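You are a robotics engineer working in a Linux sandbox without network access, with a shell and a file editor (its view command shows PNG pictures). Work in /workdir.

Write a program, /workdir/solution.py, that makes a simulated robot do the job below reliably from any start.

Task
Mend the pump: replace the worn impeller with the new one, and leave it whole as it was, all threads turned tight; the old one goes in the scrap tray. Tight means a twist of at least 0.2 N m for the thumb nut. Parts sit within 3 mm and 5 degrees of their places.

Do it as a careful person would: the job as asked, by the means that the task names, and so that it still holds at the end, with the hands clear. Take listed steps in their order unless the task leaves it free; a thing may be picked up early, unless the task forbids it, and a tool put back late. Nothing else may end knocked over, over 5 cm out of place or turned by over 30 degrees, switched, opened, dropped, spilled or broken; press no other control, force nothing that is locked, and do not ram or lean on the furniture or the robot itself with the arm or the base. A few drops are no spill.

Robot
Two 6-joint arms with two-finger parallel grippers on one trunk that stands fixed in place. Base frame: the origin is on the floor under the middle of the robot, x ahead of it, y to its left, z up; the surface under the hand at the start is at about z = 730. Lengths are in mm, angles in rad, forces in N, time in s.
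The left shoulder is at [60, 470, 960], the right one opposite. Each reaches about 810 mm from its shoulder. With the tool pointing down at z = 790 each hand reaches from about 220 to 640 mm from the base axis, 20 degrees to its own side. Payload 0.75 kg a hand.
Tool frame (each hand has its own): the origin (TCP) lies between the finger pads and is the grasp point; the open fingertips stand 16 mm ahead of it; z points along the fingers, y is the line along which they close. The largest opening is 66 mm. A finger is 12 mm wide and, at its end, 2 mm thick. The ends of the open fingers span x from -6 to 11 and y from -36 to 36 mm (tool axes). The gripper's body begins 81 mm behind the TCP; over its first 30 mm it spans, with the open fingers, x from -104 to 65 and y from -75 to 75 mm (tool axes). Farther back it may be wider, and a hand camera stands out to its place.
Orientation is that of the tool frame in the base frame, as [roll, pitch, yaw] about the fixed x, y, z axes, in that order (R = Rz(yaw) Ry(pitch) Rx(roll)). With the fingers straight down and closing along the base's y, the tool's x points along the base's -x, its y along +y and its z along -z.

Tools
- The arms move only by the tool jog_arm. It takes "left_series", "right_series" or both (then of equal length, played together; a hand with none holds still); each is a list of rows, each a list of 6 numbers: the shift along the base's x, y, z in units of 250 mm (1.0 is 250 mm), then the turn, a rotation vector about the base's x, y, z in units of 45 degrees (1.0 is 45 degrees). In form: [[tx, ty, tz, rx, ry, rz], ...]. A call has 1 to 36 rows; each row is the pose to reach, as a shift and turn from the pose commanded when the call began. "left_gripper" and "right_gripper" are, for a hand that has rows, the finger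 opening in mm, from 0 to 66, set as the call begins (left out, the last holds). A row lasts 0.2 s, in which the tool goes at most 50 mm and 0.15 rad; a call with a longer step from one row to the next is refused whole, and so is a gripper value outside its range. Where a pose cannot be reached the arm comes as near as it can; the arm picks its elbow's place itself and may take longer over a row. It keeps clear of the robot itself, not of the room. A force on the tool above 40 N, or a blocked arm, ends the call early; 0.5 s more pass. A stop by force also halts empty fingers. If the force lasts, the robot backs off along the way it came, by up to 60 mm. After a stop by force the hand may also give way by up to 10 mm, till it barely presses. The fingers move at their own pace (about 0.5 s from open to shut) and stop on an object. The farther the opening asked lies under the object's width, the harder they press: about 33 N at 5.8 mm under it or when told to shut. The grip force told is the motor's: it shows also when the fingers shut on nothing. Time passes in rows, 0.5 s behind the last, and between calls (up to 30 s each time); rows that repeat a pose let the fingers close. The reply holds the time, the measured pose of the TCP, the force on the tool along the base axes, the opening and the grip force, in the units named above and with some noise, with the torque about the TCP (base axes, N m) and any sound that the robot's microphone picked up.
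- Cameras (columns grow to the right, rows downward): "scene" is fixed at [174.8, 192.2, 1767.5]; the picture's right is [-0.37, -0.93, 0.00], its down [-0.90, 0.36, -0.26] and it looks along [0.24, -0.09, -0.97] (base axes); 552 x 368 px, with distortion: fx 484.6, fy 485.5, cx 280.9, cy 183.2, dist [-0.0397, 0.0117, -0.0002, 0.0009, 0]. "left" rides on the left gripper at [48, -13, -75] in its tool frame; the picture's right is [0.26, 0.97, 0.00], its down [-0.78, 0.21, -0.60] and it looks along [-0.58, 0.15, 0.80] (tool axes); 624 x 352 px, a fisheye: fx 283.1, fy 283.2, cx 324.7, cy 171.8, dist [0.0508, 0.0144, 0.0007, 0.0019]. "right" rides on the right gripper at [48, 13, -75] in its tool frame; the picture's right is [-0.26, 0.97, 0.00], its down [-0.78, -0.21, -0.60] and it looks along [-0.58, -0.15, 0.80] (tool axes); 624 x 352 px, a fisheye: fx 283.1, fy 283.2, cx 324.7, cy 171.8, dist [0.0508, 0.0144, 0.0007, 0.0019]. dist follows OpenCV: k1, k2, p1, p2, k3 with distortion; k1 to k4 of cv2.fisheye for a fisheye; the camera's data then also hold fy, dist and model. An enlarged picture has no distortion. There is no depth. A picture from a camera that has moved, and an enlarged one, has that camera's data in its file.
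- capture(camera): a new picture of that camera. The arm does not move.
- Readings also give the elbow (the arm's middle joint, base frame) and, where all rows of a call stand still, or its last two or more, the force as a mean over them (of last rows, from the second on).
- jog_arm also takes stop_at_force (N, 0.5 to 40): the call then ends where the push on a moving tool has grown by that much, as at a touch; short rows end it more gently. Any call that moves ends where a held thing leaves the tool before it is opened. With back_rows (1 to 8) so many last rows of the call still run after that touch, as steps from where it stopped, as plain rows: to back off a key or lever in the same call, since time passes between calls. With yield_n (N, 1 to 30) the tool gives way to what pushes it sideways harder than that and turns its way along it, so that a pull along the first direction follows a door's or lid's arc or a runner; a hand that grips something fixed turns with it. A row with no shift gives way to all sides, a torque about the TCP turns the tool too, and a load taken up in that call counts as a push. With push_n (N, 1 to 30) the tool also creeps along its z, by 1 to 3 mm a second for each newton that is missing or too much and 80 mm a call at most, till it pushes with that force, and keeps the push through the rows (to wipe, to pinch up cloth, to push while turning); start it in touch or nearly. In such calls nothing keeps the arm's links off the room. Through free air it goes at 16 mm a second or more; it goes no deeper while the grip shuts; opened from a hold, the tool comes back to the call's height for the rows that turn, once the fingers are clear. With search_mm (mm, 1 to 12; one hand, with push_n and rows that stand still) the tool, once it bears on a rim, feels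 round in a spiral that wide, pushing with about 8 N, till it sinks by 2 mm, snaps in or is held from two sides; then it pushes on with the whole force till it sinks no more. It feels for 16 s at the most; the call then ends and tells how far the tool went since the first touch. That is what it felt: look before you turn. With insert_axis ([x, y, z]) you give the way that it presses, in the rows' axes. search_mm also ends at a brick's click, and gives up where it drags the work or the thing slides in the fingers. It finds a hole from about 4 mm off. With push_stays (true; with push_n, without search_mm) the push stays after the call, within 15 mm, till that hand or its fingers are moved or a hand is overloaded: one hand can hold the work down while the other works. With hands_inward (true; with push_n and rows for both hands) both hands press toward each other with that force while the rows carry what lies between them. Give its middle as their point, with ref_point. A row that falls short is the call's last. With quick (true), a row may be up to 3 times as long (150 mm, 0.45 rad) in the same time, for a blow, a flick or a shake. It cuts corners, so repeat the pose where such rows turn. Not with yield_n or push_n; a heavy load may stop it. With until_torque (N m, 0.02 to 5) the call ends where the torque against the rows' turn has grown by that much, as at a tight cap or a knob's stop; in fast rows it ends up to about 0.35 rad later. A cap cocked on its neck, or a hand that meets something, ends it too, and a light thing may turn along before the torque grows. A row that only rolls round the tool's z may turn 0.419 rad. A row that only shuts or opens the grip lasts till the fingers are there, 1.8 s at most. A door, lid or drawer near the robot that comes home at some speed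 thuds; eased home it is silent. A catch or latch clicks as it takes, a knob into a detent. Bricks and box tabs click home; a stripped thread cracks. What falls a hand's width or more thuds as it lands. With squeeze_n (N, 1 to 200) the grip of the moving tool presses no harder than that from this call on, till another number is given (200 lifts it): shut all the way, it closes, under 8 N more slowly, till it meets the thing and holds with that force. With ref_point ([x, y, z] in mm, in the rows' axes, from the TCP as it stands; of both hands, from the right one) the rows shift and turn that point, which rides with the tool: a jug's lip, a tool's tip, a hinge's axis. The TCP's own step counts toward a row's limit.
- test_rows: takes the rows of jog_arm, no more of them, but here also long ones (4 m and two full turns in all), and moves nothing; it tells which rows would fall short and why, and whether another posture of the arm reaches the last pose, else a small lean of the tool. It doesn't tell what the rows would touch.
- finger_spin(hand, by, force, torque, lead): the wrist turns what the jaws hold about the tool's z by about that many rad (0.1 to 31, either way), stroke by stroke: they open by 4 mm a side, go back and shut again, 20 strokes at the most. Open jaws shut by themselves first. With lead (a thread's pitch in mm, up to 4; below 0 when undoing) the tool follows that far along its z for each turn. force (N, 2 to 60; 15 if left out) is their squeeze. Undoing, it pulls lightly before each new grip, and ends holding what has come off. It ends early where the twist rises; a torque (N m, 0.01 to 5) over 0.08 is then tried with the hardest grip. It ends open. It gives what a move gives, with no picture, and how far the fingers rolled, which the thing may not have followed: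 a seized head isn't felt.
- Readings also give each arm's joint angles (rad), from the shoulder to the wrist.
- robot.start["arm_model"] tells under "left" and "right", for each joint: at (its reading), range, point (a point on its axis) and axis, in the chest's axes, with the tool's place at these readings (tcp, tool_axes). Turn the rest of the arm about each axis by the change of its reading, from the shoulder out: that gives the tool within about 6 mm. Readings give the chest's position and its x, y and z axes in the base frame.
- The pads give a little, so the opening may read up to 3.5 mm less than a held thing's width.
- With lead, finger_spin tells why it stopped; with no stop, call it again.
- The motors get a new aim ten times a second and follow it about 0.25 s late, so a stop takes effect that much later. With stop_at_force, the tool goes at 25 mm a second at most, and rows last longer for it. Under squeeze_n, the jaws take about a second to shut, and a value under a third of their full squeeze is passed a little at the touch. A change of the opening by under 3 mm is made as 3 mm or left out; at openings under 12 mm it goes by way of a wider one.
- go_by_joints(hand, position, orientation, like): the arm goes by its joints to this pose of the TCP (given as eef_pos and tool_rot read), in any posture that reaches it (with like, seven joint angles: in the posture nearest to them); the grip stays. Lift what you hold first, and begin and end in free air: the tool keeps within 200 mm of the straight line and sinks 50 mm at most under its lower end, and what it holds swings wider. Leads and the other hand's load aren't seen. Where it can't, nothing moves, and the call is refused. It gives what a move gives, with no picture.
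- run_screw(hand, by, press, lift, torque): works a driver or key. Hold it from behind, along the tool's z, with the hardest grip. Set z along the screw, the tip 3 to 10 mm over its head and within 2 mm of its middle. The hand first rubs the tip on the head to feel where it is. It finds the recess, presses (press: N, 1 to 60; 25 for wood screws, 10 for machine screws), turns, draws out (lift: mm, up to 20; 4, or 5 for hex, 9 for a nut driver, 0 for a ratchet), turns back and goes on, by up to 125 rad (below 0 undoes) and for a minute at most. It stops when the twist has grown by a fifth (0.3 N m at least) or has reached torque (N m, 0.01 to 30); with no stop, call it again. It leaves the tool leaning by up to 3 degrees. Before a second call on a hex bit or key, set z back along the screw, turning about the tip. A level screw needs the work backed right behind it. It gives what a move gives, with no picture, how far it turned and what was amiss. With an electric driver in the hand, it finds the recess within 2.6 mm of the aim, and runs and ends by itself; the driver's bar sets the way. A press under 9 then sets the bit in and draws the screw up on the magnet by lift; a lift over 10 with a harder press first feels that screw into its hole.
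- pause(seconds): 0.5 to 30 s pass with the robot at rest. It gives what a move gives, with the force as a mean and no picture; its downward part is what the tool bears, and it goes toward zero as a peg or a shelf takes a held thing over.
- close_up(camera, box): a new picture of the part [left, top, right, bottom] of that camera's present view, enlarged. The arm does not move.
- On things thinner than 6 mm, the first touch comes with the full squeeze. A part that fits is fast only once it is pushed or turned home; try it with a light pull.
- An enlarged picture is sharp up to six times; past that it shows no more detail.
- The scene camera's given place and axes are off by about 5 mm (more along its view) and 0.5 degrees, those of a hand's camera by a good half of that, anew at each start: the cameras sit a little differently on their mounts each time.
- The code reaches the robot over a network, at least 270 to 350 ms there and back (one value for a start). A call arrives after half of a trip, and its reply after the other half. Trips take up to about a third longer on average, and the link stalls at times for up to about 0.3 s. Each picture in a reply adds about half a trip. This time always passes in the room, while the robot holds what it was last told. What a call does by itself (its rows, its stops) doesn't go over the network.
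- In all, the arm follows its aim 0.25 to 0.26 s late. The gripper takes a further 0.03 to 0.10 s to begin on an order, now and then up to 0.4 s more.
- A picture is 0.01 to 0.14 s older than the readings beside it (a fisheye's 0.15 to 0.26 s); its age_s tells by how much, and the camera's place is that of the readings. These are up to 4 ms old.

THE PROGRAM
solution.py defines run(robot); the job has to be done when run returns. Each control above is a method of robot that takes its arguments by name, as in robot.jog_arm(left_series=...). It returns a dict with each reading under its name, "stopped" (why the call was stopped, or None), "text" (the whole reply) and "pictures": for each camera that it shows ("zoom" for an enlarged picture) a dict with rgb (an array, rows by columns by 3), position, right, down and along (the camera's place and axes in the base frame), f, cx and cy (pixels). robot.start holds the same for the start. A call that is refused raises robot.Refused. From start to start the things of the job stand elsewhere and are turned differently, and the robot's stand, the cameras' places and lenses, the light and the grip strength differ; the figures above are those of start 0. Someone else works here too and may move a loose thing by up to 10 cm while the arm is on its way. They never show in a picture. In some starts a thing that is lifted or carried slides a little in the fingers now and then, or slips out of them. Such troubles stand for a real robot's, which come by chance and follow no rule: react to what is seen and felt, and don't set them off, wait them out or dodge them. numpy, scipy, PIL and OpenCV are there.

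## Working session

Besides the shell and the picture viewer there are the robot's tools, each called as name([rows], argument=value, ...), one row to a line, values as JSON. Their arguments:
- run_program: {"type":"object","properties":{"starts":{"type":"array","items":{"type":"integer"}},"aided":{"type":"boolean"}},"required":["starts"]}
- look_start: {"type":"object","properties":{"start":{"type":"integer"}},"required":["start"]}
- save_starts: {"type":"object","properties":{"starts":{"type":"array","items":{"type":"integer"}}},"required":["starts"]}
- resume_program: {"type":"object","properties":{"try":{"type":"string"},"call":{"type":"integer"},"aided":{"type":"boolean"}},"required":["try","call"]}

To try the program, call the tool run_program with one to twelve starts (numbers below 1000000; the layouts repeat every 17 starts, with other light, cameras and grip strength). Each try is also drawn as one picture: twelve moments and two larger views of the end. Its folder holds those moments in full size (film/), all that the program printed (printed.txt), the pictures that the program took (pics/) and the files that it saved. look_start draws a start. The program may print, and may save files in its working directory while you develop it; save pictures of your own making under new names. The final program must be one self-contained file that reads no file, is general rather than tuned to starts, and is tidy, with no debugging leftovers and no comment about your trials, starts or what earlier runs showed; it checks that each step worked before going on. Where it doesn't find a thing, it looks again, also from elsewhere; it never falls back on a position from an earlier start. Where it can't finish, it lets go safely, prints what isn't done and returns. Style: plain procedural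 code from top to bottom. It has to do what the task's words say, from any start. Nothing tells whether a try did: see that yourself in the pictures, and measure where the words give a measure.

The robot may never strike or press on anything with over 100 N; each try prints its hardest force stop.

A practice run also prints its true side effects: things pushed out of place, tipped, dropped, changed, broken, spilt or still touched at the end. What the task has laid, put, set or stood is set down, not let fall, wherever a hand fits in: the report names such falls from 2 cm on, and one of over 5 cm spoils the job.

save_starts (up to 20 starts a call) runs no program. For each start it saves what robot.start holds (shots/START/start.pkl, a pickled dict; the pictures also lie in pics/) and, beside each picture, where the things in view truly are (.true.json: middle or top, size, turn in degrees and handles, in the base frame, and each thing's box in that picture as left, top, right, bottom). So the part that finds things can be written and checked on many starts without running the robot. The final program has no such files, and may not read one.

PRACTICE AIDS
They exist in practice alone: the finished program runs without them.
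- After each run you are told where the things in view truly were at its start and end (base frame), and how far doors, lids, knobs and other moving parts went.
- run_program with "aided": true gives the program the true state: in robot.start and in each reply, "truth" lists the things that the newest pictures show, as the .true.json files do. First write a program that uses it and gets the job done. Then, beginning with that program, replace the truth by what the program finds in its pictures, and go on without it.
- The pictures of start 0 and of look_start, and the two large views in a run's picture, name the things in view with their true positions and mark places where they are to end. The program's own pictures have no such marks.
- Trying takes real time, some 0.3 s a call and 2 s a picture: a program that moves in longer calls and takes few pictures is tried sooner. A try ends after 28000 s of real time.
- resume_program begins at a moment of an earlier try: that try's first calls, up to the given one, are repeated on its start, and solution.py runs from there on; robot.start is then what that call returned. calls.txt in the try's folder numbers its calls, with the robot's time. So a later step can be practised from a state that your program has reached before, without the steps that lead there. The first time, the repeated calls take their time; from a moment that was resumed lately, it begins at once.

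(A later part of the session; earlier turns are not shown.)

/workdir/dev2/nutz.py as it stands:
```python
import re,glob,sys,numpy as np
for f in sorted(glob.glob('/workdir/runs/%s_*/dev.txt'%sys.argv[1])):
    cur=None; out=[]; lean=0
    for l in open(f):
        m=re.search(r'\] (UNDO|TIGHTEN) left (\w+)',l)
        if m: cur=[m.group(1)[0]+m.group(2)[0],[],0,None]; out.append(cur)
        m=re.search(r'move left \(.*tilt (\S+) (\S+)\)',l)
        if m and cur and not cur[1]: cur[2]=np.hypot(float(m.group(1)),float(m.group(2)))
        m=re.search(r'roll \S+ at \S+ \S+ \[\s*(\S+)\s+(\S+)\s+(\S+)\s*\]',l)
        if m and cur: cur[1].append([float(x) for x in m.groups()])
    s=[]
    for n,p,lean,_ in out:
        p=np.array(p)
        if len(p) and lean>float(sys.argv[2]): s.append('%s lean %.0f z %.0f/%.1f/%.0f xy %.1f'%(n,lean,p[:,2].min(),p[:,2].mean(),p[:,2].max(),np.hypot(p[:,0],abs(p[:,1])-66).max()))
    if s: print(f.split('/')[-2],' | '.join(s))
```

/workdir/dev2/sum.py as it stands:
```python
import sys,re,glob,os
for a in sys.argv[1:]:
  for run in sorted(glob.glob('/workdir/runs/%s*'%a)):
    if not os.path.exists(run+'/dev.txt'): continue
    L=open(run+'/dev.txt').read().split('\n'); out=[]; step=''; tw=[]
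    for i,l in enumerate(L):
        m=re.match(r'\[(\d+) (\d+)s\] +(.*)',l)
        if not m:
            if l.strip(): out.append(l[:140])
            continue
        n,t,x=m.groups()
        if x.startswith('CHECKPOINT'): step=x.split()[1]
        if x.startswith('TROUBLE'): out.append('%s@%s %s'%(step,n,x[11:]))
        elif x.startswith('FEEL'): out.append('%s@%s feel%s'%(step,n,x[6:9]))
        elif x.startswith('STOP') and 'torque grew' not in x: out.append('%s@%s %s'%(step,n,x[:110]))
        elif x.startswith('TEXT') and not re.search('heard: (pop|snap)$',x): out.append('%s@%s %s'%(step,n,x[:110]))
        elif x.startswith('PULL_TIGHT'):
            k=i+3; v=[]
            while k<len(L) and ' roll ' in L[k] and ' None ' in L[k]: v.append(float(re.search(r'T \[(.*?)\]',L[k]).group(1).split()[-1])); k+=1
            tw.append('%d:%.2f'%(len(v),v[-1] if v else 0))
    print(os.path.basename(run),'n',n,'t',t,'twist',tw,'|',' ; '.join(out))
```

run_program(starts=[105,107,109,112,121,122,123,124,125,126,127,129], aided=true)

```text
start 105: the program ran to its end; ended at 1435 s after 651 calls; force stops 0; side effects: none; picture: runs/041_start105/film.png
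truly, at the start (base frame, mm): new impeller middle [624.0, -146.0, 752.0], turned -8.0 degrees; pump cover middle [479.0, 130.0, 852.0], turned -90.0 degrees; inlet strainer middle [479.0, 130.0, 863.0], turned -90.0 degrees; thumb nut middle [479.0, 196.0, 858.0], turned -90.0 degrees; thumb nut middle [479.0, 64.0, 858.0], turned -90.0 degrees; scrap tray top [480.0, -37.0, 746.0], turned 93.0 degrees; coolant pump middle [486.0, 130.0, 802.0], turned -90.0 degrees; scrap tray middle [480.0, -37.0, 754.0], turned 93.0 degrees; pump board middle [459.0, 130.0, 742.0], turned -90.0 degrees; leaflet middle [741.0, 136.0, 863.0], turned -87.0 degrees
truly, at the end (base frame, mm): pump cover middle [480.0, 129.0, 852.0], turned -90.0 degrees; inlet strainer middle [480.0, 129.0, 863.0], turned -90.0 degrees; thumb nut middle [479.0, 196.0, 858.0], turned 150.0 degrees; thumb nut middle [480.0, 64.0, 858.0], turned 70.0 degrees; worn impeller middle [482.0, -37.0, 757.0], turned -132.0 degrees; scrap tray top [480.0, -37.0, 746.0], turned 93.0 degrees
Trouble: the worn impeller slipped out of the fingers.
Trouble: the worn impeller is not where it was.
Trouble: something is in the way of the worn impeller.
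Trouble: the left thumb nut slipped out of the fingers.
The pump is mended.

start 107: the program ran to its end; ended at 1175 s after 527 calls; force stops 0; side effects: none; picture: runs/041_start107/film.png
truly, at the start (base frame, mm): new impeller middle [538.0, -184.0, 753.0], turned 43.0 degrees; pump cover middle [429.0, 130.0, 852.0], turned -90.0 degrees; inlet strainer middle [429.0, 130.0, 863.0], turned -90.0 degrees; thumb nut middle [429.0, 196.0, 858.0], turned -90.0 degrees; thumb nut middle [429.0, 64.0, 858.0], turned -90.0 degrees; scrap tray top [339.0, -140.0, 746.0], turned -90.0 degrees; scrap tray middle [339.0, -140.0, 754.0], turned -90.0 degrees; coolant pump middle [436.0, 130.0, 802.0], turned -90.0 degrees; pump board middle [409.0, 130.0, 742.0], turned -90.0 degrees
truly, at the end (base frame, mm): pump cover middle [431.0, 128.0, 852.0], turned -90.0 degrees; inlet strainer middle [431.0, 128.0, 863.0], turned -90.0 degrees; thumb nut middle [430.0, 195.0, 858.0], turned 47.0 degrees; thumb nut middle [430.0, 63.0, 858.0], turned -19.0 degrees; worn impeller middle [340.0, -140.0, 757.0], turned -105.0 degrees; scrap tray top [339.0, -140.0, 746.0], turned -90.0 degrees
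The pump is mended.

start 109: the program ran to its end; ended at 1261 s after 548 calls; force stops 0; side effects: none; picture: runs/041_start109/film.png
truly, at the start (base frame, mm): new impeller middle [442.0, -59.0, 753.0], turned -92.0 degrees; pump cover middle [479.0, 80.0, 852.0], turned -90.0 degrees; inlet strainer middle [479.0, 80.0, 863.0], turned -90.0 degrees; thumb nut middle [479.0, 146.0, 858.0], turned -90.0 degrees; thumb nut middle [479.0, 14.0, 858.0], turned -90.0 degrees; scrap tray top [389.0, -190.0, 746.0], turned -90.0 degrees; coolant pump middle [486.0, 80.0, 802.0], turned -90.0 degrees; pump board middle [459.0, 80.0, 742.0], turned -90.0 degrees; scrap tray middle [389.0, -190.0, 754.0], turned -90.0 degrees
truly, at the end (base frame, mm): pump cover middle [479.0, 80.0, 852.0], turned -90.0 degrees; inlet strainer middle [479.0, 80.0, 863.0], turned -90.0 degrees; thumb nut middle [479.0, 147.0, 858.0], turned 43.0 degrees; thumb nut middle [478.0, 15.0, 858.0], turned 55.0 degrees; worn impeller middle [390.0, -190.0, 757.0], turned -121.0 degrees; scrap tray top [389.0, -190.0, 746.0], turned -90.0 degrees
The pump is mended.

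start 112: the program ran to its end; ended at 1250 s after 550 calls; force stops 0; side effects: none; picture: runs/041_start112/film.png
truly, at the start (base frame, mm): new impeller middle [553.0, -243.0, 753.0], turned 10.0 degrees; pump cover middle [479.0, 80.0, 852.0], turned -90.0 degrees; inlet strainer middle [479.0, 80.0, 863.0], turned -90.0 degrees; thumb nut middle [479.0, 146.0, 858.0], turned -90.0 degrees; thumb nut middle [479.0, 14.0, 858.0], turned -90.0 degrees; scrap tray top [389.0, -190.0, 746.0], turned -90.0 degrees; coolant pump middle [486.0, 80.0, 802.0], turned -90.0 degrees; scrap tray middle [389.0, -190.0, 754.0], turned -90.0 degrees; pump board middle [459.0, 80.0, 742.0], turned -90.0 degrees
truly, at the end (base frame, mm): pump cover middle [480.0, 79.0, 852.0], turned -90.0 degrees; inlet strainer middle [480.0, 79.0, 863.0], turned -90.0 degrees; thumb nut middle [479.0, 145.0, 858.0], turned 44.0 degrees; thumb nut middle [480.0, 13.0, 858.0], turned -15.0 degrees; worn impeller middle [390.0, -190.0, 757.0], turned -169.0 degrees; scrap tray top [389.0, -190.0, 746.0], turned -90.0 degrees
The pump is mended.

start 121: the program ran to its end; ended at 1306 s after 588 calls; force stops 0; side effects: none; picture: runs/041_start121/film.png
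truly, at the start (base frame, mm): new impeller middle [617.0, -195.0, 753.0], turned 136.0 degrees; pump cover middle [529.0, 130.0, 852.0], turned -90.0 degrees; inlet strainer middle [529.0, 130.0, 863.0], turned -90.0 degrees; thumb nut middle [529.0, 196.0, 858.0], turned -90.0 degrees; thumb nut middle [529.0, 64.0, 858.0], turned -90.0 degrees; scrap tray top [439.0, -140.0, 746.0], turned -90.0 degrees; scrap tray middle [439.0, -140.0, 754.0], turned -90.0 degrees; coolant pump middle [536.0, 130.0, 802.0], turned -90.0 degrees; pump board middle [509.0, 130.0, 742.0], turned -90.0 degrees
truly, at the end (base frame, mm): pump cover middle [528.0, 131.0, 852.0], turned -90.0 degrees; inlet strainer middle [528.0, 130.0, 863.0], turned -90.0 degrees; thumb nut middle [528.0, 197.0, 858.0], turned 40.0 degrees; thumb nut middle [528.0, 65.0, 858.0], turned 21.0 degrees; worn impeller middle [444.0, -139.0, 757.0], turned -128.0 degrees; scrap tray top [439.0, -140.0, 746.0], turned -90.0 degrees
The pump is mended.

start 122: the program ran to its end; ended at 1335 s after 565 calls; force stops 0; side effects: none; picture: runs/041_start122/film.png
truly, at the start (base frame, mm): new impeller middle [624.0, -146.0, 752.0], turned -8.0 degrees; pump cover middle [479.0, 130.0, 852.0], turned -90.0 degrees; inlet strainer middle [479.0, 130.0, 863.0], turned -90.0 degrees; thumb nut middle [479.0, 196.0, 858.0], turned -90.0 degrees; thumb nut middle [479.0, 64.0, 858.0], turned -90.0 degrees; scrap tray top [480.0, -37.0, 746.0], turned 93.0 degrees; coolant pump middle [486.0, 130.0, 802.0], turned -90.0 degrees; pump board middle [459.0, 130.0, 742.0], turned -90.0 degrees; scrap tray middle [480.0, -37.0, 754.0], turned 93.0 degrees; leaflet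 middle [741.0, 136.0, 863.0], turned -87.0 degrees
truly, at the end (base frame, mm): pump cover middle [480.0, 129.0, 852.0], turned -90.0 degrees; inlet strainer middle [481.0, 129.0, 863.0], turned -90.0 degrees; thumb nut middle [480.0, 196.0, 858.0], turned 50.0 degrees; thumb nut middle [480.0, 64.0, 858.0], turned 49.0 degrees; worn impeller middle [481.0, -36.0, 757.0], turned -144.0 degrees; scrap tray top [480.0, -37.0, 746.0], turned 93.0 degrees
Trouble: the left thumb nut slipped out of the fingers.
The pump is mended.

start 123: the program ran to its end; ended at 1197 s after 528 calls; force stops 0; side effects: none; picture: runs/041_start123/film.png
truly, at the start (base frame, mm): new impeller middle [446.0, -21.0, 753.0], turned -179.0 degrees; pump cover middle [429.0, 130.0, 852.0], turned -90.0 degrees; inlet strainer middle [429.0, 130.0, 863.0], turned -90.0 degrees; thumb nut middle [429.0, 196.0, 858.0], turned -90.0 degrees; thumb nut middle [429.0, 64.0, 858.0], turned -90.0 degrees; scrap tray top [339.0, -140.0, 746.0], turned -90.0 degrees; scrap tray middle [339.0, -140.0, 754.0], turned -90.0 degrees; coolant pump middle [436.0, 130.0, 802.0], turned -90.0 degrees; pump board middle [409.0, 130.0, 742.0], turned -90.0 degrees; leaflet middle [714.0, 31.0, 863.0], turned -87.0 degrees
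truly, at the end (base frame, mm): pump cover middle [431.0, 128.0, 852.0], turned -90.0 degrees; inlet strainer middle [431.0, 128.0, 863.0], turned -90.0 degrees; thumb nut middle [430.0, 195.0, 858.0], turned -15.0 degrees; thumb nut middle [430.0, 63.0, 858.0], turned 41.0 degrees; worn impeller middle [339.0, -140.0, 757.0], turned -105.0 degrees; scrap tray top [339.0, -140.0, 746.0], turned -90.0 degrees
The pump is mended.

start 124: the program ran to its end; ended at 1189 s after 526 calls; force stops 0; side effects: none; picture: runs/041_start124/film.png
truly, at the start (base frame, mm): new impeller middle [538.0, -184.0, 753.0], turned 43.0 degrees; pump cover middle [429.0, 130.0, 852.0], turned -90.0 degrees; inlet strainer middle [429.0, 130.0, 863.0], turned -90.0 degrees; thumb nut middle [429.0, 196.0, 858.0], turned -90.0 degrees; thumb nut middle [429.0, 64.0, 858.0], turned -90.0 degrees; scrap tray top [339.0, -140.0, 746.0], turned -90.0 degrees; coolant pump middle [436.0, 130.0, 802.0], turned -90.0 degrees; pump board middle [409.0, 130.0, 742.0], turned -90.0 degrees; scrap tray middle [339.0, -140.0, 754.0], turned -90.0 degrees
truly, at the end (base frame, mm): pump cover middle [429.0, 129.0, 852.0], turned -90.0 degrees; inlet strainer middle [430.0, 129.0, 863.0], turned -90.0 degrees; thumb nut middle [429.0, 196.0, 858.0], turned 47.0 degrees; thumb nut middle [429.0, 64.0, 858.0], turned -11.0 degrees; worn impeller middle [341.0, -139.0, 757.0], turned -102.0 degrees; scrap tray top [339.0, -140.0, 746.0], turned -90.0 degrees
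The pump is mended.

start 125: the program ran to its end; ended at 1210 s after 559 calls; force stops 0; side effects: none; picture: runs/041_start125/film.png
truly, at the start (base frame, mm): new impeller middle [474.0, -146.0, 753.0], turned 95.0 degrees; pump cover middle [429.0, 130.0, 852.0], turned -90.0 degrees; inlet strainer middle [429.0, 130.0, 863.0], turned -90.0 degrees; thumb nut middle [429.0, 196.0, 858.0], turned -90.0 degrees; thumb nut middle [429.0, 64.0, 858.0], turned -90.0 degrees; scrap tray top [339.0, -140.0, 746.0], turned -90.0 degrees; coolant pump middle [436.0, 130.0, 802.0], turned -90.0 degrees; pump board middle [409.0, 130.0, 742.0], turned -90.0 degrees; scrap tray middle [339.0, -140.0, 754.0], turned -90.0 degrees; leaflet middle [707.0, 215.0, 863.0], turned -87.0 degrees
truly, at the end (base frame, mm): pump cover middle [430.0, 129.0, 852.0], turned -90.0 degrees; inlet strainer middle [431.0, 129.0, 863.0], turned -90.0 degrees; thumb nut middle [430.0, 196.0, 858.0], turned 51.0 degrees; thumb nut middle [430.0, 64.0, 858.0], turned -13.0 degrees; worn impeller middle [340.0, -139.0, 757.0], turned -106.0 degrees; scrap tray top [339.0, -140.0, 746.0], turned -90.0 degrees
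The pump is mended.

start 126: the program ran to its end; ended at 1275 s after 576 calls; force stops 0; side effects: none; picture: runs/041_start126/film.png
truly, at the start (base frame, mm): new impeller middle [442.0, -59.0, 753.0], turned -92.0 degrees; pump cover middle [479.0, 80.0, 852.0], turned -90.0 degrees; inlet strainer middle [479.0, 80.0, 863.0], turned -90.0 degrees; thumb nut middle [479.0, 146.0, 858.0], turned -90.0 degrees; thumb nut middle [479.0, 14.0, 858.0], turned -90.0 degrees; scrap tray top [389.0, -190.0, 746.0], turned -90.0 degrees; scrap tray middle [389.0, -190.0, 754.0], turned -90.0 degrees; coolant pump middle [486.0, 80.0, 802.0], turned -90.0 degrees; pump board middle [459.0, 80.0, 742.0], turned -90.0 degrees
truly, at the end (base frame, mm): pump cover middle [479.0, 80.0, 852.0], turned -90.0 degrees; inlet strainer middle [479.0, 80.0, 863.0], turned -89.0 degrees; thumb nut middle [478.0, 146.0, 858.0], turned 41.0 degrees; thumb nut middle [479.0, 14.0, 858.0], turned -9.0 degrees; worn impeller middle [390.0, -189.0, 757.0], turned -119.0 degrees; scrap tray top [389.0, -190.0, 746.0], turned -90.0 degrees
The pump is mended.

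start 127: the program ran to its end; ended at 1136 s after 516 calls; force stops 0; side effects: none; picture: runs/041_start127/film.png
truly, at the start (base frame, mm): new impeller middle [505.0, -166.0, 753.0], turned -71.0 degrees; pump cover middle [429.0, 130.0, 852.0], turned -90.0 degrees; inlet strainer middle [429.0, 130.0, 863.0], turned -90.0 degrees; thumb nut middle [429.0, 196.0, 858.0], turned -90.0 degrees; thumb nut middle [429.0, 64.0, 858.0], turned -90.0 degrees; scrap tray top [339.0, -140.0, 746.0], turned -90.0 degrees; scrap tray middle [339.0, -140.0, 754.0], turned -90.0 degrees; coolant pump middle [436.0, 130.0, 802.0], turned -90.0 degrees; pump board middle [409.0, 130.0, 742.0], turned -90.0 degrees
truly, at the end (base frame, mm): pump cover middle [430.0, 130.0, 852.0], turned -90.0 degrees; inlet strainer middle [429.0, 130.0, 863.0], turned -90.0 degrees; thumb nut middle [429.0, 196.0, 858.0], turned 47.0 degrees; thumb nut middle [429.0, 64.0, 858.0], turned 29.0 degrees; worn impeller middle [340.0, -140.0, 757.0], turned -105.0 degrees; scrap tray top [339.0, -140.0, 746.0], turned -90.0 degrees
The pump is mended.

start 129: the program ran to its end; ended at 1282 s after 554 calls; force stops 0; side effects: none; picture: runs/041_start129/film.png
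truly, at the start (base frame, mm): new impeller middle [553.0, -243.0, 753.0], turned 10.0 degrees; pump cover middle [479.0, 80.0, 852.0], turned -90.0 degrees; inlet strainer middle [479.0, 80.0, 863.0], turned -90.0 degrees; thumb nut middle [479.0, 146.0, 858.0], turned -90.0 degrees; thumb nut middle [479.0, 14.0, 858.0], turned -90.0 degrees; scrap tray top [389.0, -190.0, 746.0], turned -90.0 degrees; scrap tray middle [389.0, -190.0, 754.0], turned -90.0 degrees; coolant pump middle [486.0, 80.0, 802.0], turned -90.0 degrees; pump board middle [459.0, 80.0, 742.0], turned -90.0 degrees
truly, at the end (base frame, mm): pump cover middle [478.0, 81.0, 852.0], turned -90.0 degrees; inlet strainer middle [479.0, 80.0, 863.0], turned -90.0 degrees; thumb nut middle [478.0, 147.0, 858.0], turned -12.0 degrees; thumb nut middle [478.0, 15.0, 858.0], turned 76.0 degrees; worn impeller middle [391.0, -190.0, 757.0], turned -164.0 degrees; scrap tray top [389.0, -190.0, 746.0], turned -90.0 degrees
Trouble: the cover slipped out of the fingers.
The pump is mended.
```

```bash
cd /workdir; python3 dev2/sum.py 041 | cut -c1-900; python3 dev2/nutz.py 041 3
```

```text
041_start105 n 651 t 1435 twist ['8:0.33', '14:0.33'] | 06@194 STOP stopped in row 11 (left hand): the held thing left the tool; the commanded pose is now the measured one ; 06@194 TEXT stopped in row 11 (left hand): the held thing left the tool; the commanded pose is now the measured one ; 06@195 pick the worn impeller slipped out of the fingers ; 06@238 pick the worn impeller is not where it was ; 06@268 set_down something is in the way of the worn impeller ; 10@446 feel1.0 ; 12@545 STOP stopped in row 6 (left hand): the held thing left the tool; the commanded pose is now the measured one ; 12@545 TEXT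 stopped in row 6 (left hand): the held thing left the tool; the commanded pose is now the measured one ; 12@546 insert the left thumb nut slipped out of the fingers ; 12@586 feel1.0
041_start107 n 527 t 1175 twist ['7:0.38', '7:0.37'] | 10@367 feel1.0 ; 10@368 feel1.5 ; 10@369 feel2.0 ; 10@370 feel2.5 ; 10@371 feel3.0 ; 12@467 feel1.0 ; 12@468 feel1.5
041_start109 n 548 t 1261 twist ['13:0.33', '11:0.40'] | 07@302 feel1.0 ; 10@383 feel1.0 ; 12@489 feel1.0 ; 12@490 feel1.5
041_start112 n 550 t 1250 twist ['5:0.33', '8:0.39'] | 10@377 feel1.0 ; 10@378 feel1.5 ; 10@379 feel2.0 ; 10@380 feel2.5 ; 12@488 feel1.0
041_start121 n 588 t 1306 twist ['0:0.00', '6:0.38', '10:0.35'] | 11@420 feel1.0
041_start122 n 565 t 1335 twist ['7:0.37', '7:0.34'] | 11@405 feel1.0 ; 11@406 feel1.5 ; 11@407 feel2.0 ; 11@408 feel2.5 ; 12@480 STOP stopped in row 5 (left hand): the held thing left the tool; the commanded pose is now the measured one ; 12@480 TEXT stopped in row 5 (left hand): the held thing left the tool; the commanded pose is now the measured one ; 12@481 insert the left thumb nut slipped out of the fingers ; 12@510 feel1.0 ; 12@511 feel1.5
041_start123 n 528 t 1197 twist ['8:0.37', '11:0.36'] | 10@368 feel1.0 ; 10@369 feel1.5 ; 10@370 feel2.0 ; 12@469 feel1.0 ; 12@470 feel1.5
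041_start124 n 526 t 1189 twist ['5:0.36', '8:0.35'] | 11@392 feel1.0 ; 11@393 feel1.5 ; 12@467 feel1.0
041_start125 n 559 t 1210 twist ['5:0.36', '0:0.00'] | 08@332 feel1.0 ; 11@419 feel1.0 ; 11@420 feel1.5 ; 12@499 feel1.0 ; 12@500 feel1.5
041_start126 n 576 t 1274 twist ['13:0.30', '10:0.33'] | 
041_start127 n 516 t 1136 twist ['10:0.37', '7:0.36'] | 10@358 feel1.0
041_start129 n 554 t 1281 twist ['14:0.38', '6:0.35'] | 04@162 STOP stopped in row 5 (left hand): the held thing left the tool; the commanded pose is now the measured one ; 04@162 TEXT stopped in row 5 (left hand): the held thing left the tool; the commanded pose is now the measured one ; 04@163 set_down the cover slipped out of the fingers ; 12@497 feel1.0 ; 12@498 feel1.5
041_start109 Ur lean 12 z 127/131.1/136 xy 3.9 | Tr lean 12 z 129/132.7/137 xy 4.3
041_start112 Ur lean 13 z 131/133.1/136 xy 3.2 | Tr lean 14 z 130/133.8/138 xy 4.0
041_start121 Ur lean 11 z 130/133.4/139 xy 3.5 | Tr lean 11 z 129/132.2/139 xy 5.1
041_start126 Ur lean 12 z 130/134.0/137 xy 2.7 | Tr lean 12 z 130/133.3/138 xy 3.5
041_start129 Ur lean 13 z 126/131.7/135 xy 3.7 | Tr lean 13 z 131/132.8/138 xy 4.8
```

```bash
cd /workdir && for r in 041_start121 041_start125 041_start126; do echo == $r; grep -n -A24 PULL_TIGHT runs/$r/dev.txt | sed -E 's/ +/ /g; s/^[0-9]+[-:]//; s/ [0-9]+s\]/]/' | cut -c1-140 | awk '/PULL_TIGHT/{p=1} p{print} /IS_ON_SEAT/{p=0}' ; done | head -150
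```

```text
== 041_start121
[455] PULL_TIGHT left
[456] roll 0.500 at 0.490 32 [ -3.33 -63.56 133.89] F [-0.6 -0.2 -1.5] T [-0.07 -0.09 -0.01] w 31.6 0
[457] move left (533.0 58.5 872.6 | h -16.6 tilt 9.1 -7.7) off [ 1.27 -0.24 0.59 -0.14 -0.1 0.21] F [ 2.1 -3.1 -0.8] T [-0.09 -0.09 0.03] w 
[459] settle 2 off [-0.48 0.25 0.21 0.19 0.37 0.07] trim [-0.12 -1.83 2.62 -0.3 -1.9 -0.05]
[461] fingers 0 F [0.1 0.1 0.3] T [-0.01 -0.04 -0.01] w 24.6 33
[462] roll 0.431 at 0.440 None [ -3.42 -64.39 130.79] F [ 1.6 -1.1 0.6] T [-0.06 0.04 0.06] w 24.4 33
[463] roll 0.371 at 0.375 None [ -3.42 -64.19 130.98] F [-0.6 1. 0.7] T [-0.05 0.07 0.06] w 24.4 33
[464] roll 0.311 at 0.321 None [ -3.33 -64.2 130.97] F [ 2.9 -2.4 0.9] T [-0.01 0.23 0.04] w 24.3 33
[465] roll 0.251 at 0.261 None [ -3.34 -64.09 131.05] F [ 2.4 -2.3 -0.1] T [-0.08 0.15 0.01] w 24.3 33
[466] roll 0.191 at 0.198 None [ -3.24 -64.1 131.05] F [ 0.8 -0.5 0.3] T [-0.08 0.14 0.06] w 24.1 33
[467] roll 0.131 at 0.142 None [ -3.25 -64.1 131.04] F [ 0.9 -0.7 -0.7] T [-0.09 0.18 0.03] w 24.1 33
[468] roll 0.071 at 0.081 None [ -3.15 -64. 131.13] F [-0.4 0.4 0. ] T [-0.14 0.17 0.05] w 24.1 33
[469] roll 0.011 at 0.022 None [ -3.05 -64.09 131.22] F [ 6. -3.5 1.2] T [-0.08 0.29 0.01] w 24.1 33
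[470] roll -0.049 at -0.038 None [ -3.06 -64.1 131.22] F [ 4.5 -3.3 0.2] T [-0.13 0.36 0. ] w 24.1 33
[471] roll -0.109 at -0.097 None [ -2.96 -64.1 131.13] F [ 6.8 -3.8 1.2] T [-0.19 0.39 0.02] w 24.3 33
[472] roll -0.169 at -0.155 None [ -2.98 -64.01 131.18] F [ 2.6 -2. 0.1] T [-0.18 0.36 0.01] w 24.3 33
[473] roll -0.229 at -0.220 None [ -2.88 -64.2 131.17] F [ 3.7 -2.1 0. ] T [-0.19 0.37 0.02] w 24.4 33
[474] roll -0.289 at -0.275 None [ -2.89 -64.2 131.07] F [ 4.4 -2.6 2.1] T [-0.18 0.4 0. ] w 24.4 33
[475] roll -0.349 at -0.339 None [ -2.97 -64.17 131.18] F [ 2.6 -1.2 -0.2] T [-0.21 0.56 0.02] w 24.4 33
[476] roll -0.409 at -0.396 None [ -2.78 -64.08 131.06] F [ 4.6 -3.3 -0.1] T [-0.13 0.59 0.04] w 24.4 33
[477] roll -0.469 at -0.458 None [ -2.69 -64.08 130.93] F [ 3.4 -1.1 0.7] T [-0.19 0.39 0.06] w 24.4 33
[478] roll 2.850 at 2.843 32 [ -1.52 -63.14 130.53] F [ 3.7 -2.1 -0.1] T [0.01 0.06 0.01] w 32.5 0
[479] fingers 22 F [-0.3 0.6 0.1] T [-0.19 0.03 0.01] w 25.2 22
[480] roll -2.850 at -2.838 None [ -3.21 -64.6 129.51] F [ 3.6 -3.3 -0.6] T [0.06 0.15 0.01] w 24.6 17
[481] roll 2.850 at 2.838 32 [ -2.91 -64.32 129.22] F [-0.1 0.2 -1.6] T [-0.06 -0.1 0.01] w 31.5 0
--
[493] PULL_TIGHT left
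[494] roll 0.500 at 0.490 32 [ -2.7 -63.49 132.03] F [ 0.9 -0.6 -0.1] T [-0.01 0.07 -0.03] w 31.8 0
[495] fingers 0 F [ 6.8 -5.1 3.5] T [0.25 0.1 0.05] w 24.8 33
[496] roll 0.440 at 0.458 None [ -3.22 -64.11 132.49] F [-6.8 4.9 -4.7] T [-0.01 -0.13 0.27] w 24.8 33
[497] roll 0.380 at 0.405 None [ -2.92 -64.3 132.59] F [ 3.3 -4.1 -0.2] T [0.06 0.19 0.3 ] w 24.8 33
[498] roll 0.320 at 0.345 None [ -2.93 -64.3 132.67] F [ 1. -0.8 -0.4] T [0.05 0.09 0.35] w 24.6 33
[499] roll 0.310 at 0.335 None [ -2.94 -64.3 132.66] F [ 1.5 -1.5 0.3] T [-0.03 0.13 0.22] w 24.6 33
[500] roll 0.250 at 0.277 None [ -2.94 -64.4 132.66] F [ 3.8 -3. 0. ] T [0.06 0.07 0.39] w 24.6 33
[501] roll 0.240 at 0.266 None [ -3.03 -64.4 132.66] F [ 0.3 0.3 -0.3] T [-0.02 0.01 0.38] w 24.6 33
[502] roll 0.074 at 0.083 32 [ -3.99 -62.85 130.22] F [-0.5 1.6 -2.1] T [-0.02 0. 0.07] w 31.6 0
[503] move left (533.0 58.5 894.6 | h -40.9 tilt 8.6 -7.4) off [-0.19 0.43 8.44 -0.35 -0.4 -0.21] F [-8.1 6.8 -2.3] T [-0.09 -0.09 0.03] w 3
[504] move left (533.0 58.5 914.6 | h -40.9 tilt 8.6 -7.4) off [ 1.01 -0.58 6.72 -0.41 -0.36 0.04] F [ 5.5 -3.8 2.4] T [ 0.08 0.04 -0.03] w 
[504] IS_ON_SEAT left right thumb nut
[569] PULL_TIGHT left
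[570] roll 0.500 at 0.492 32 [ 1.72 66.65 129.81] F [-0.9 0.2 -0.1] T [-0.02 -0.14 0.03] w 31.6 0
[571] fingers 0 F [ 3.1 -1. -0.4] T [-0.04 0.07 -0.02] w 24.9 33
[572] roll 0.440 at 0.463 None [ 1.61 66.24 129.79] F [ 3.8 -2.3 0.2] T [0. 0.14 0.18] w 24.9 33
[573] roll 0.380 at 0.397 None [ 1.5 66.24 129.77] F [ 1.3 -1.1 0.3] T [-0.07 0.04 0.27] w 24.9 33
[574] roll 0.320 at 0.345 None [ 1.6 66.25 129.78] F [ 3.7 -0.8 0.6] T [-0.11 0.22 0.27] w 24.9 33
[575] roll 0.260 at 0.287 None [ 1.61 66.25 129.78] F [ 1.3 -0.8 0.4] T [-0.12 0.04 0.29] w 24.9 33
[576] roll 0.200 at 0.226 None [ 1.51 66.25 129.79] F [ 1.2 -0.4 0.6] T [-0.02 0.06 0.28] w 24.9 33
[577] roll 0.140 at 0.162 None [ 1.51 66.34 129.78] F [-0.6 -0.4 -0.5] T [-0.09 -0.02 0.24] w 24.8 33
[578] roll 0.080 at 0.094 None [ 1.33 66.56 129.91] F [-6. 2.7 0.5] T [-0.16 -0.08 0.1 ] w 24.3 33
[579] roll 0.020 at 0.046 None [ 1.24 66.66 129.93] F [-5.5 1.6 0.3] T [-0.09 -0.08 0.23] w 24.3 33
[580] roll -0.040 at -0.010 None [ 1.04 66.68 130.02] F [-4.7 2.8 0.1] T [-0.11 -0.11 0.34] w 24.1 32
[581] roll -0.050 at -0.024 None [ 1.14 66.67 130.03] F [-3.6 0.2 0.5] T [-0.02 0.07 0.35] w 24.1 33
[582] roll 0.074 at 0.069 32 [ 2.21 65.83 131.09] F [ 3.4 -2. 0.6] T [0.03 0.11 0.01] w 32.2 0
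[583] move left (533.9 190.1 895.0 | h -30.1 tilt 0.0 0.0) off [ 0.5 2.2 -1.37 0.01 0.23 0.1 ] F [ 4. -2.2 -0.2] T [0.06 0.03 0.01] w 32.2 0
[584] move left (533.9 190.1 915.0 | h -30.1 tilt 0.0 0.0) off [-1.6 1.07 -0.55 0.02 0.16 -0.05] F [-4.4 2.5 -1.6] T [-0.07 -0.13 -0.03] w 6
[584] IS_ON_SEAT left left thumb nut
== 041_start125
[467] PULL_TIGHT left
[468] roll 0.500 at 0.490 32 [ -0.84 -65.48 132.29] F [-2.2 3.1 -1. ] T [-0.14 -0.08 -0.03] w 31.5 0
[469] fingers 0 F [ 4. -4.1 4.4] T [0.29 0.04 0.02] w 24.3 32
[470] roll 0.440 at 0.463 None [ -0.94 -65.58 132.48] F [-4.9 4.9 -2. ] T [-0.3 -0.04 0.23] w 24.3 34
[471] roll 0.380 at 0.403 None [ -0.84 -65.58 132.39] F [ 3.7 -3.8 0.7] T [0.02 0.23 0.23] w 24.3 33
[472] roll 0.320 at 0.344 None [ -0.84 -65.58 132.39] F [ 4.1 -3.6 1.9] T [-0.01 0.3 0.29] w 24.3 33
[473] roll 0.260 at 0.288 None [ -0.74 -65.59 132.39] F [ 2.1 -4. 3.7] T [0.11 0.25 0.36] w 24.3 33
[474] roll 0.250 at 0.277 None [ -0.84 -65.48 132.39] F [-4.9 3.8 0.4] T [-0.18 -0.05 0.36] w 24.3 34
[475] roll 0.011 at 0.019 32 [ -0.24 -66.09 132.6 ] F [ 2.9 -2.7 0.3] T [ 0.03 0.07 -0.02] w 32.3 0
[476] move left (431.9 64.1 894.6 | h -47.3 tilt 0.0 0.0) off [-0.42 0.42 -0.52 0. 0.1 -0.01] F [-3.7 2.6 -1.3] T [ 0.01 -0.03 0. ] w 32.3 0
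[477] move left (431.9 64.1 914.6 | h -47.3 tilt 0.0 0.0) off [-0.49 0.02 1.09 -0.2 -0.1 0.11] F [ 3.3 -2.2 -0.3] T [0.07 0.03 0.02] w 66.0 
[477] IS_ON_SEAT left right thumb nut
[539] PULL_TIGHT left
[540] roll 0.500 at 0.488 32 [ -0.43 65.65 133.92] F [ 0.6 -0.3 0.9] T [0.05 0.1 0. ] w 31.9 0
[541] move left (430.8 196.3 874.0 | h -8.7 tilt -0.1 0.0) off [ 1.17 -0.35 -0.27 -0.09 -0.16 0.1 ] F [ 3.3 -2.1 0.4] T [ 0.12 0.1 -0.05] w 
[544] settle 3 off [-0.13 -0.16 -0.67 0.04 -0.06 0.1 ] trim [-1.98 0.53 -1.25 0.44 2.95 -1.48]
[546] fingers 0 F [-0.4 1.7 -0.4] T [-0.04 -0.1 -0.01] w 24.2 33
[547] roll 0.432 at 0.453 None [ -1.04 66.24 129.93] F [ 1.9 -2. 2.1] T [0.2 0.13 0.18] w 24.2 33
[548] roll 0.372 at 0.395 None [ -1.04 66.24 130.02] F [-3. 0.7 0.6] T [-0.11 -0.17 0.28] w 24.2 33
[549] roll 0.312 at 0.339 None [ -0.94 66.24 129.93] F [ 2.2 -0.9 1.8] T [0.08 0.09 0.26] w 24.2 33
[550] roll 0.252 at 0.278 None [ -0.94 66.24 130.02] F [-2.2 0. 0.4] T [-0.08 -0.15 0.27] w 24.2 33
[551] roll 0.192 at 0.220 None [ -1.04 66.24 130.02] F [-3.8 2.6 0.8] T [-0.12 -0.12 0.37] w 24.2 33
[552] roll 0.182 at 0.207 None [ -1.04 66.24 130.02] F [-1. -0.2 -0.2] T [ 0. -0.13 0.33] w 24.2 33
[553] roll 0.011 at 0.015 32 [ -0.14 65.64 130.13] F [ 0.8 -1.3 0. ] T [-0.01 0.03 0.02] w 32.2 0
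[554] move left (430.8 196.3 896.0 | h -36.2 tilt 0.0 0.0) off [-0.76 0.8 -1.38 0.05 0.12 0.14] F [ 0.8 -1.1 -0.8] T [ 0.07 0.04 -0.03] w 32
[555] move left (430.8 196.3 916.0 | h -36.2 tilt 0.0 0.0) off [-0.9 1.04 -1.18 0.23 0.13 0.02] F [ 0.7 -0.2 -0.7] T [ 0.1 0.06 -0.02] w 66.
[555] IS_ON_SEAT left left thumb nut
== 041_start126
[469] PULL_TIGHT left
[470] roll 0.500 at 0.488 32 [ -1.6 -63.68 131.22] F [-0.9 0.4 -0.8] T [-0.11 -0.08 -0.03] w 31.9 0
[471] fingers 0 F [-0.1 -0.2 1. ] T [ 0.04 -0.14 -0.03] w 25.6 33
[472] roll 0.440 at 0.454 None [ -2.5 -63.48 131.52] F [-4.5 4.8 -3.5] T [ 0.02 -0.13 0.13] w 25.6 33
[473] roll 0.380 at 0.400 None [ -2.5 -63.58 131.52] F [ 0.2 -1.2 0. ] T [0.11 0.08 0.21] w 25.4 33
[474] roll 0.320 at 0.338 None [ -2.4 -63.58 131.62] F [ 0.8 -0.6 -0.2] T [0.13 0.06 0.2 ] w 25.4 33
[475] roll 0.260 at 0.278 None [ -2.3 -63.58 131.72] F [ 0.7 -0.9 0.2] T [0.07 0.08 0.27] w 25.2 33
[476] roll 0.200 at 0.219 None [ -2.3 -63.68 131.82] F [ 3.2 -3. 0. ] T [0.17 0.13 0.25] w 25.0 33
[477] roll 0.140 at 0.162 None [ -2.2 -63.68 131.92] F [ 2.3 -3.5 -0.1] T [0.18 0.16 0.31] w 25.0 33
[478] roll 0.080 at 0.100 None [ -2.1 -63.69 132.22] F [ 2.9 -3.5 -0.6] T [0.17 0.07 0.2 ] w 24.8 33
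[479] roll 0.020 at 0.038 None [ -1.7 -63.99 132.22] F [ 7.1 -8.8 5. ] T [0.09 0.1 0.17] w 24.8 33
[480] roll -0.040 at -0.029 None [ -2.4 -63.49 132.22] F [-4.8 4.5 -1.6] T [-0.21 -0.07 -0.01] w 24.5 33
[481] roll -0.100 at -0.078 None [ -2.1 -63.69 132.22] F [ 1.6 -2.4 -0.3] T [-0.01 0.12 0.18] w 24.5 33
[482] roll -0.160 at -0.131 None [ -2.2 -63.59 132.03] F [ 5.9 -6.2 5.2] T [-0.01 0.21 0.29] w 24.3 33
[483] roll -0.220 at -0.193 None [ -2.39 -63.39 132.13] F [1.1 0.5 1.4] T [-0.2 0.16 0.31] w 24.3 33
[484] roll -0.230 at -0.203 None [ -2.39 -63.39 132.13] F [ 0. -0.4 0.3] T [-0.27 0.33 0.3 ] w 24.3 32
[485] roll -0.044 at -0.049 32 [ -1.1 -62.88 130.22] F [ 7.4 -7.1 0.7] T [ 0.07 0.07 -0.04] w 32.2 0
[486] move left (483.7 16.4 894.0 | h -47.6 tilt 8.4 -9.2) off [-0.01 0.23 3.59 -0.12 0.1 -0.04] F [-2. 1.9 0.3] T [0. 0. 0.02] w 32.2 0
[487] move left (483.7 16.4 914.0 | h -47.6 tilt 8.4 -9.2) off [ 0.14 0.15 5.38 -0.24 -0.29 -0.02] F [-7.2 7.3 -2. ] T [-0.09 -0.08 0.03] w 
[487] IS_ON_SEAT left right thumb nut
[557] PULL_TIGHT left
[558] roll 0.500 at 0.489 32 [ -0.37 66.23 129.81] F [ 2.1 -2.6 0.5] T [ 0.11 0.08 -0.02] w 31.7 0
[559] fingers 0 F [ 3.9 -2.7 2.9] T [ 0.24 0.19 -0.03] w 24.1 33
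[560] roll 0.440 at 0.453 None [ -0.37 66.33 129.82] F [ 2.8 -2.2 -0.2] T [0.11 0.1 0.15] w 24.1 33
[561] roll 0.380 at 0.390 None [ -0.57 66.43 129.91] F [-2.3 1.6 -0.9] T [-0.2 -0.12 0.17] w 24.1 33
[562] roll 0.320 at 0.341 None [ -0.37 66.33 129.81] F [ 3.4 -2.6 1.2] T [0.05 0.15 0.2 ] w 24.1 33
[563] roll 0.260 at 0.281 None [ -0.67 66.43 129.81] F [-3.5 1.7 0.1] T [-0.16 -0.18 0.23] w 24.1 33
[564] roll 0.200 at 0.222 None [ -0.57 66.43 129.81] F [ 4.8 -3.2 1.3] T [0.09 0.1 0.24] w 24.1 33
[565] roll 0.140 at 0.162 None [ -0.37 66.33 129.82] F [ 3.6 -3.5 1.5] T [0.09 0.09 0.26] w 24.1 33
[566] roll 0.080 at 0.100 None [ -0.77 66.43 129.92] F [-2.9 2.3 -0.3] T [-0.11 -0.16 0.29] w 24.1 32
[567] roll 0.020 at 0.047 None [ -0.57 66.53 129.82] F [ 3.8 -2.9 0.5] T [0.11 0.07 0.31] w 24.1 34
[568] roll -0.040 at -0.011 None [ -0.46 66.43 129.82] F [ 2.6 -2.9 1.6] T [0.1 0.12 0.36] w 24.1 33
[569] roll -0.050 at -0.023 None [ -0.46 66.43 129.82] F [ 3.3 -3.8 2.1] T [0.05 0.18 0.33] w 24.1 33
[570] roll -0.044 at -0.047 32 [ -0.47 67.43 129.91] F [-1.2 0.9 -0.8] T [ 0.03 0.01 -0.01] w 32.2 0
[571] move left (483.8 147.4 895.8 | h -38.0 tilt 0.0 0.0) off [-1.07 0.36 -0.71 0.03 0.27 -0.13] F [-2.1 3.1 -1.6] T [-0.03 -0.07 -0.03] w 
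[572] move left (483.8 147.4 915.8 | h -38.0 tilt 0.0 0.0) off [-0.73 0.3 -1.43 0.02 0.35 -0.15] F [-4. 3.5 -1.3] T [-0.1 -0.09 -0.02] w 66.
[572] IS_ON_SEAT left left thumb nut
```

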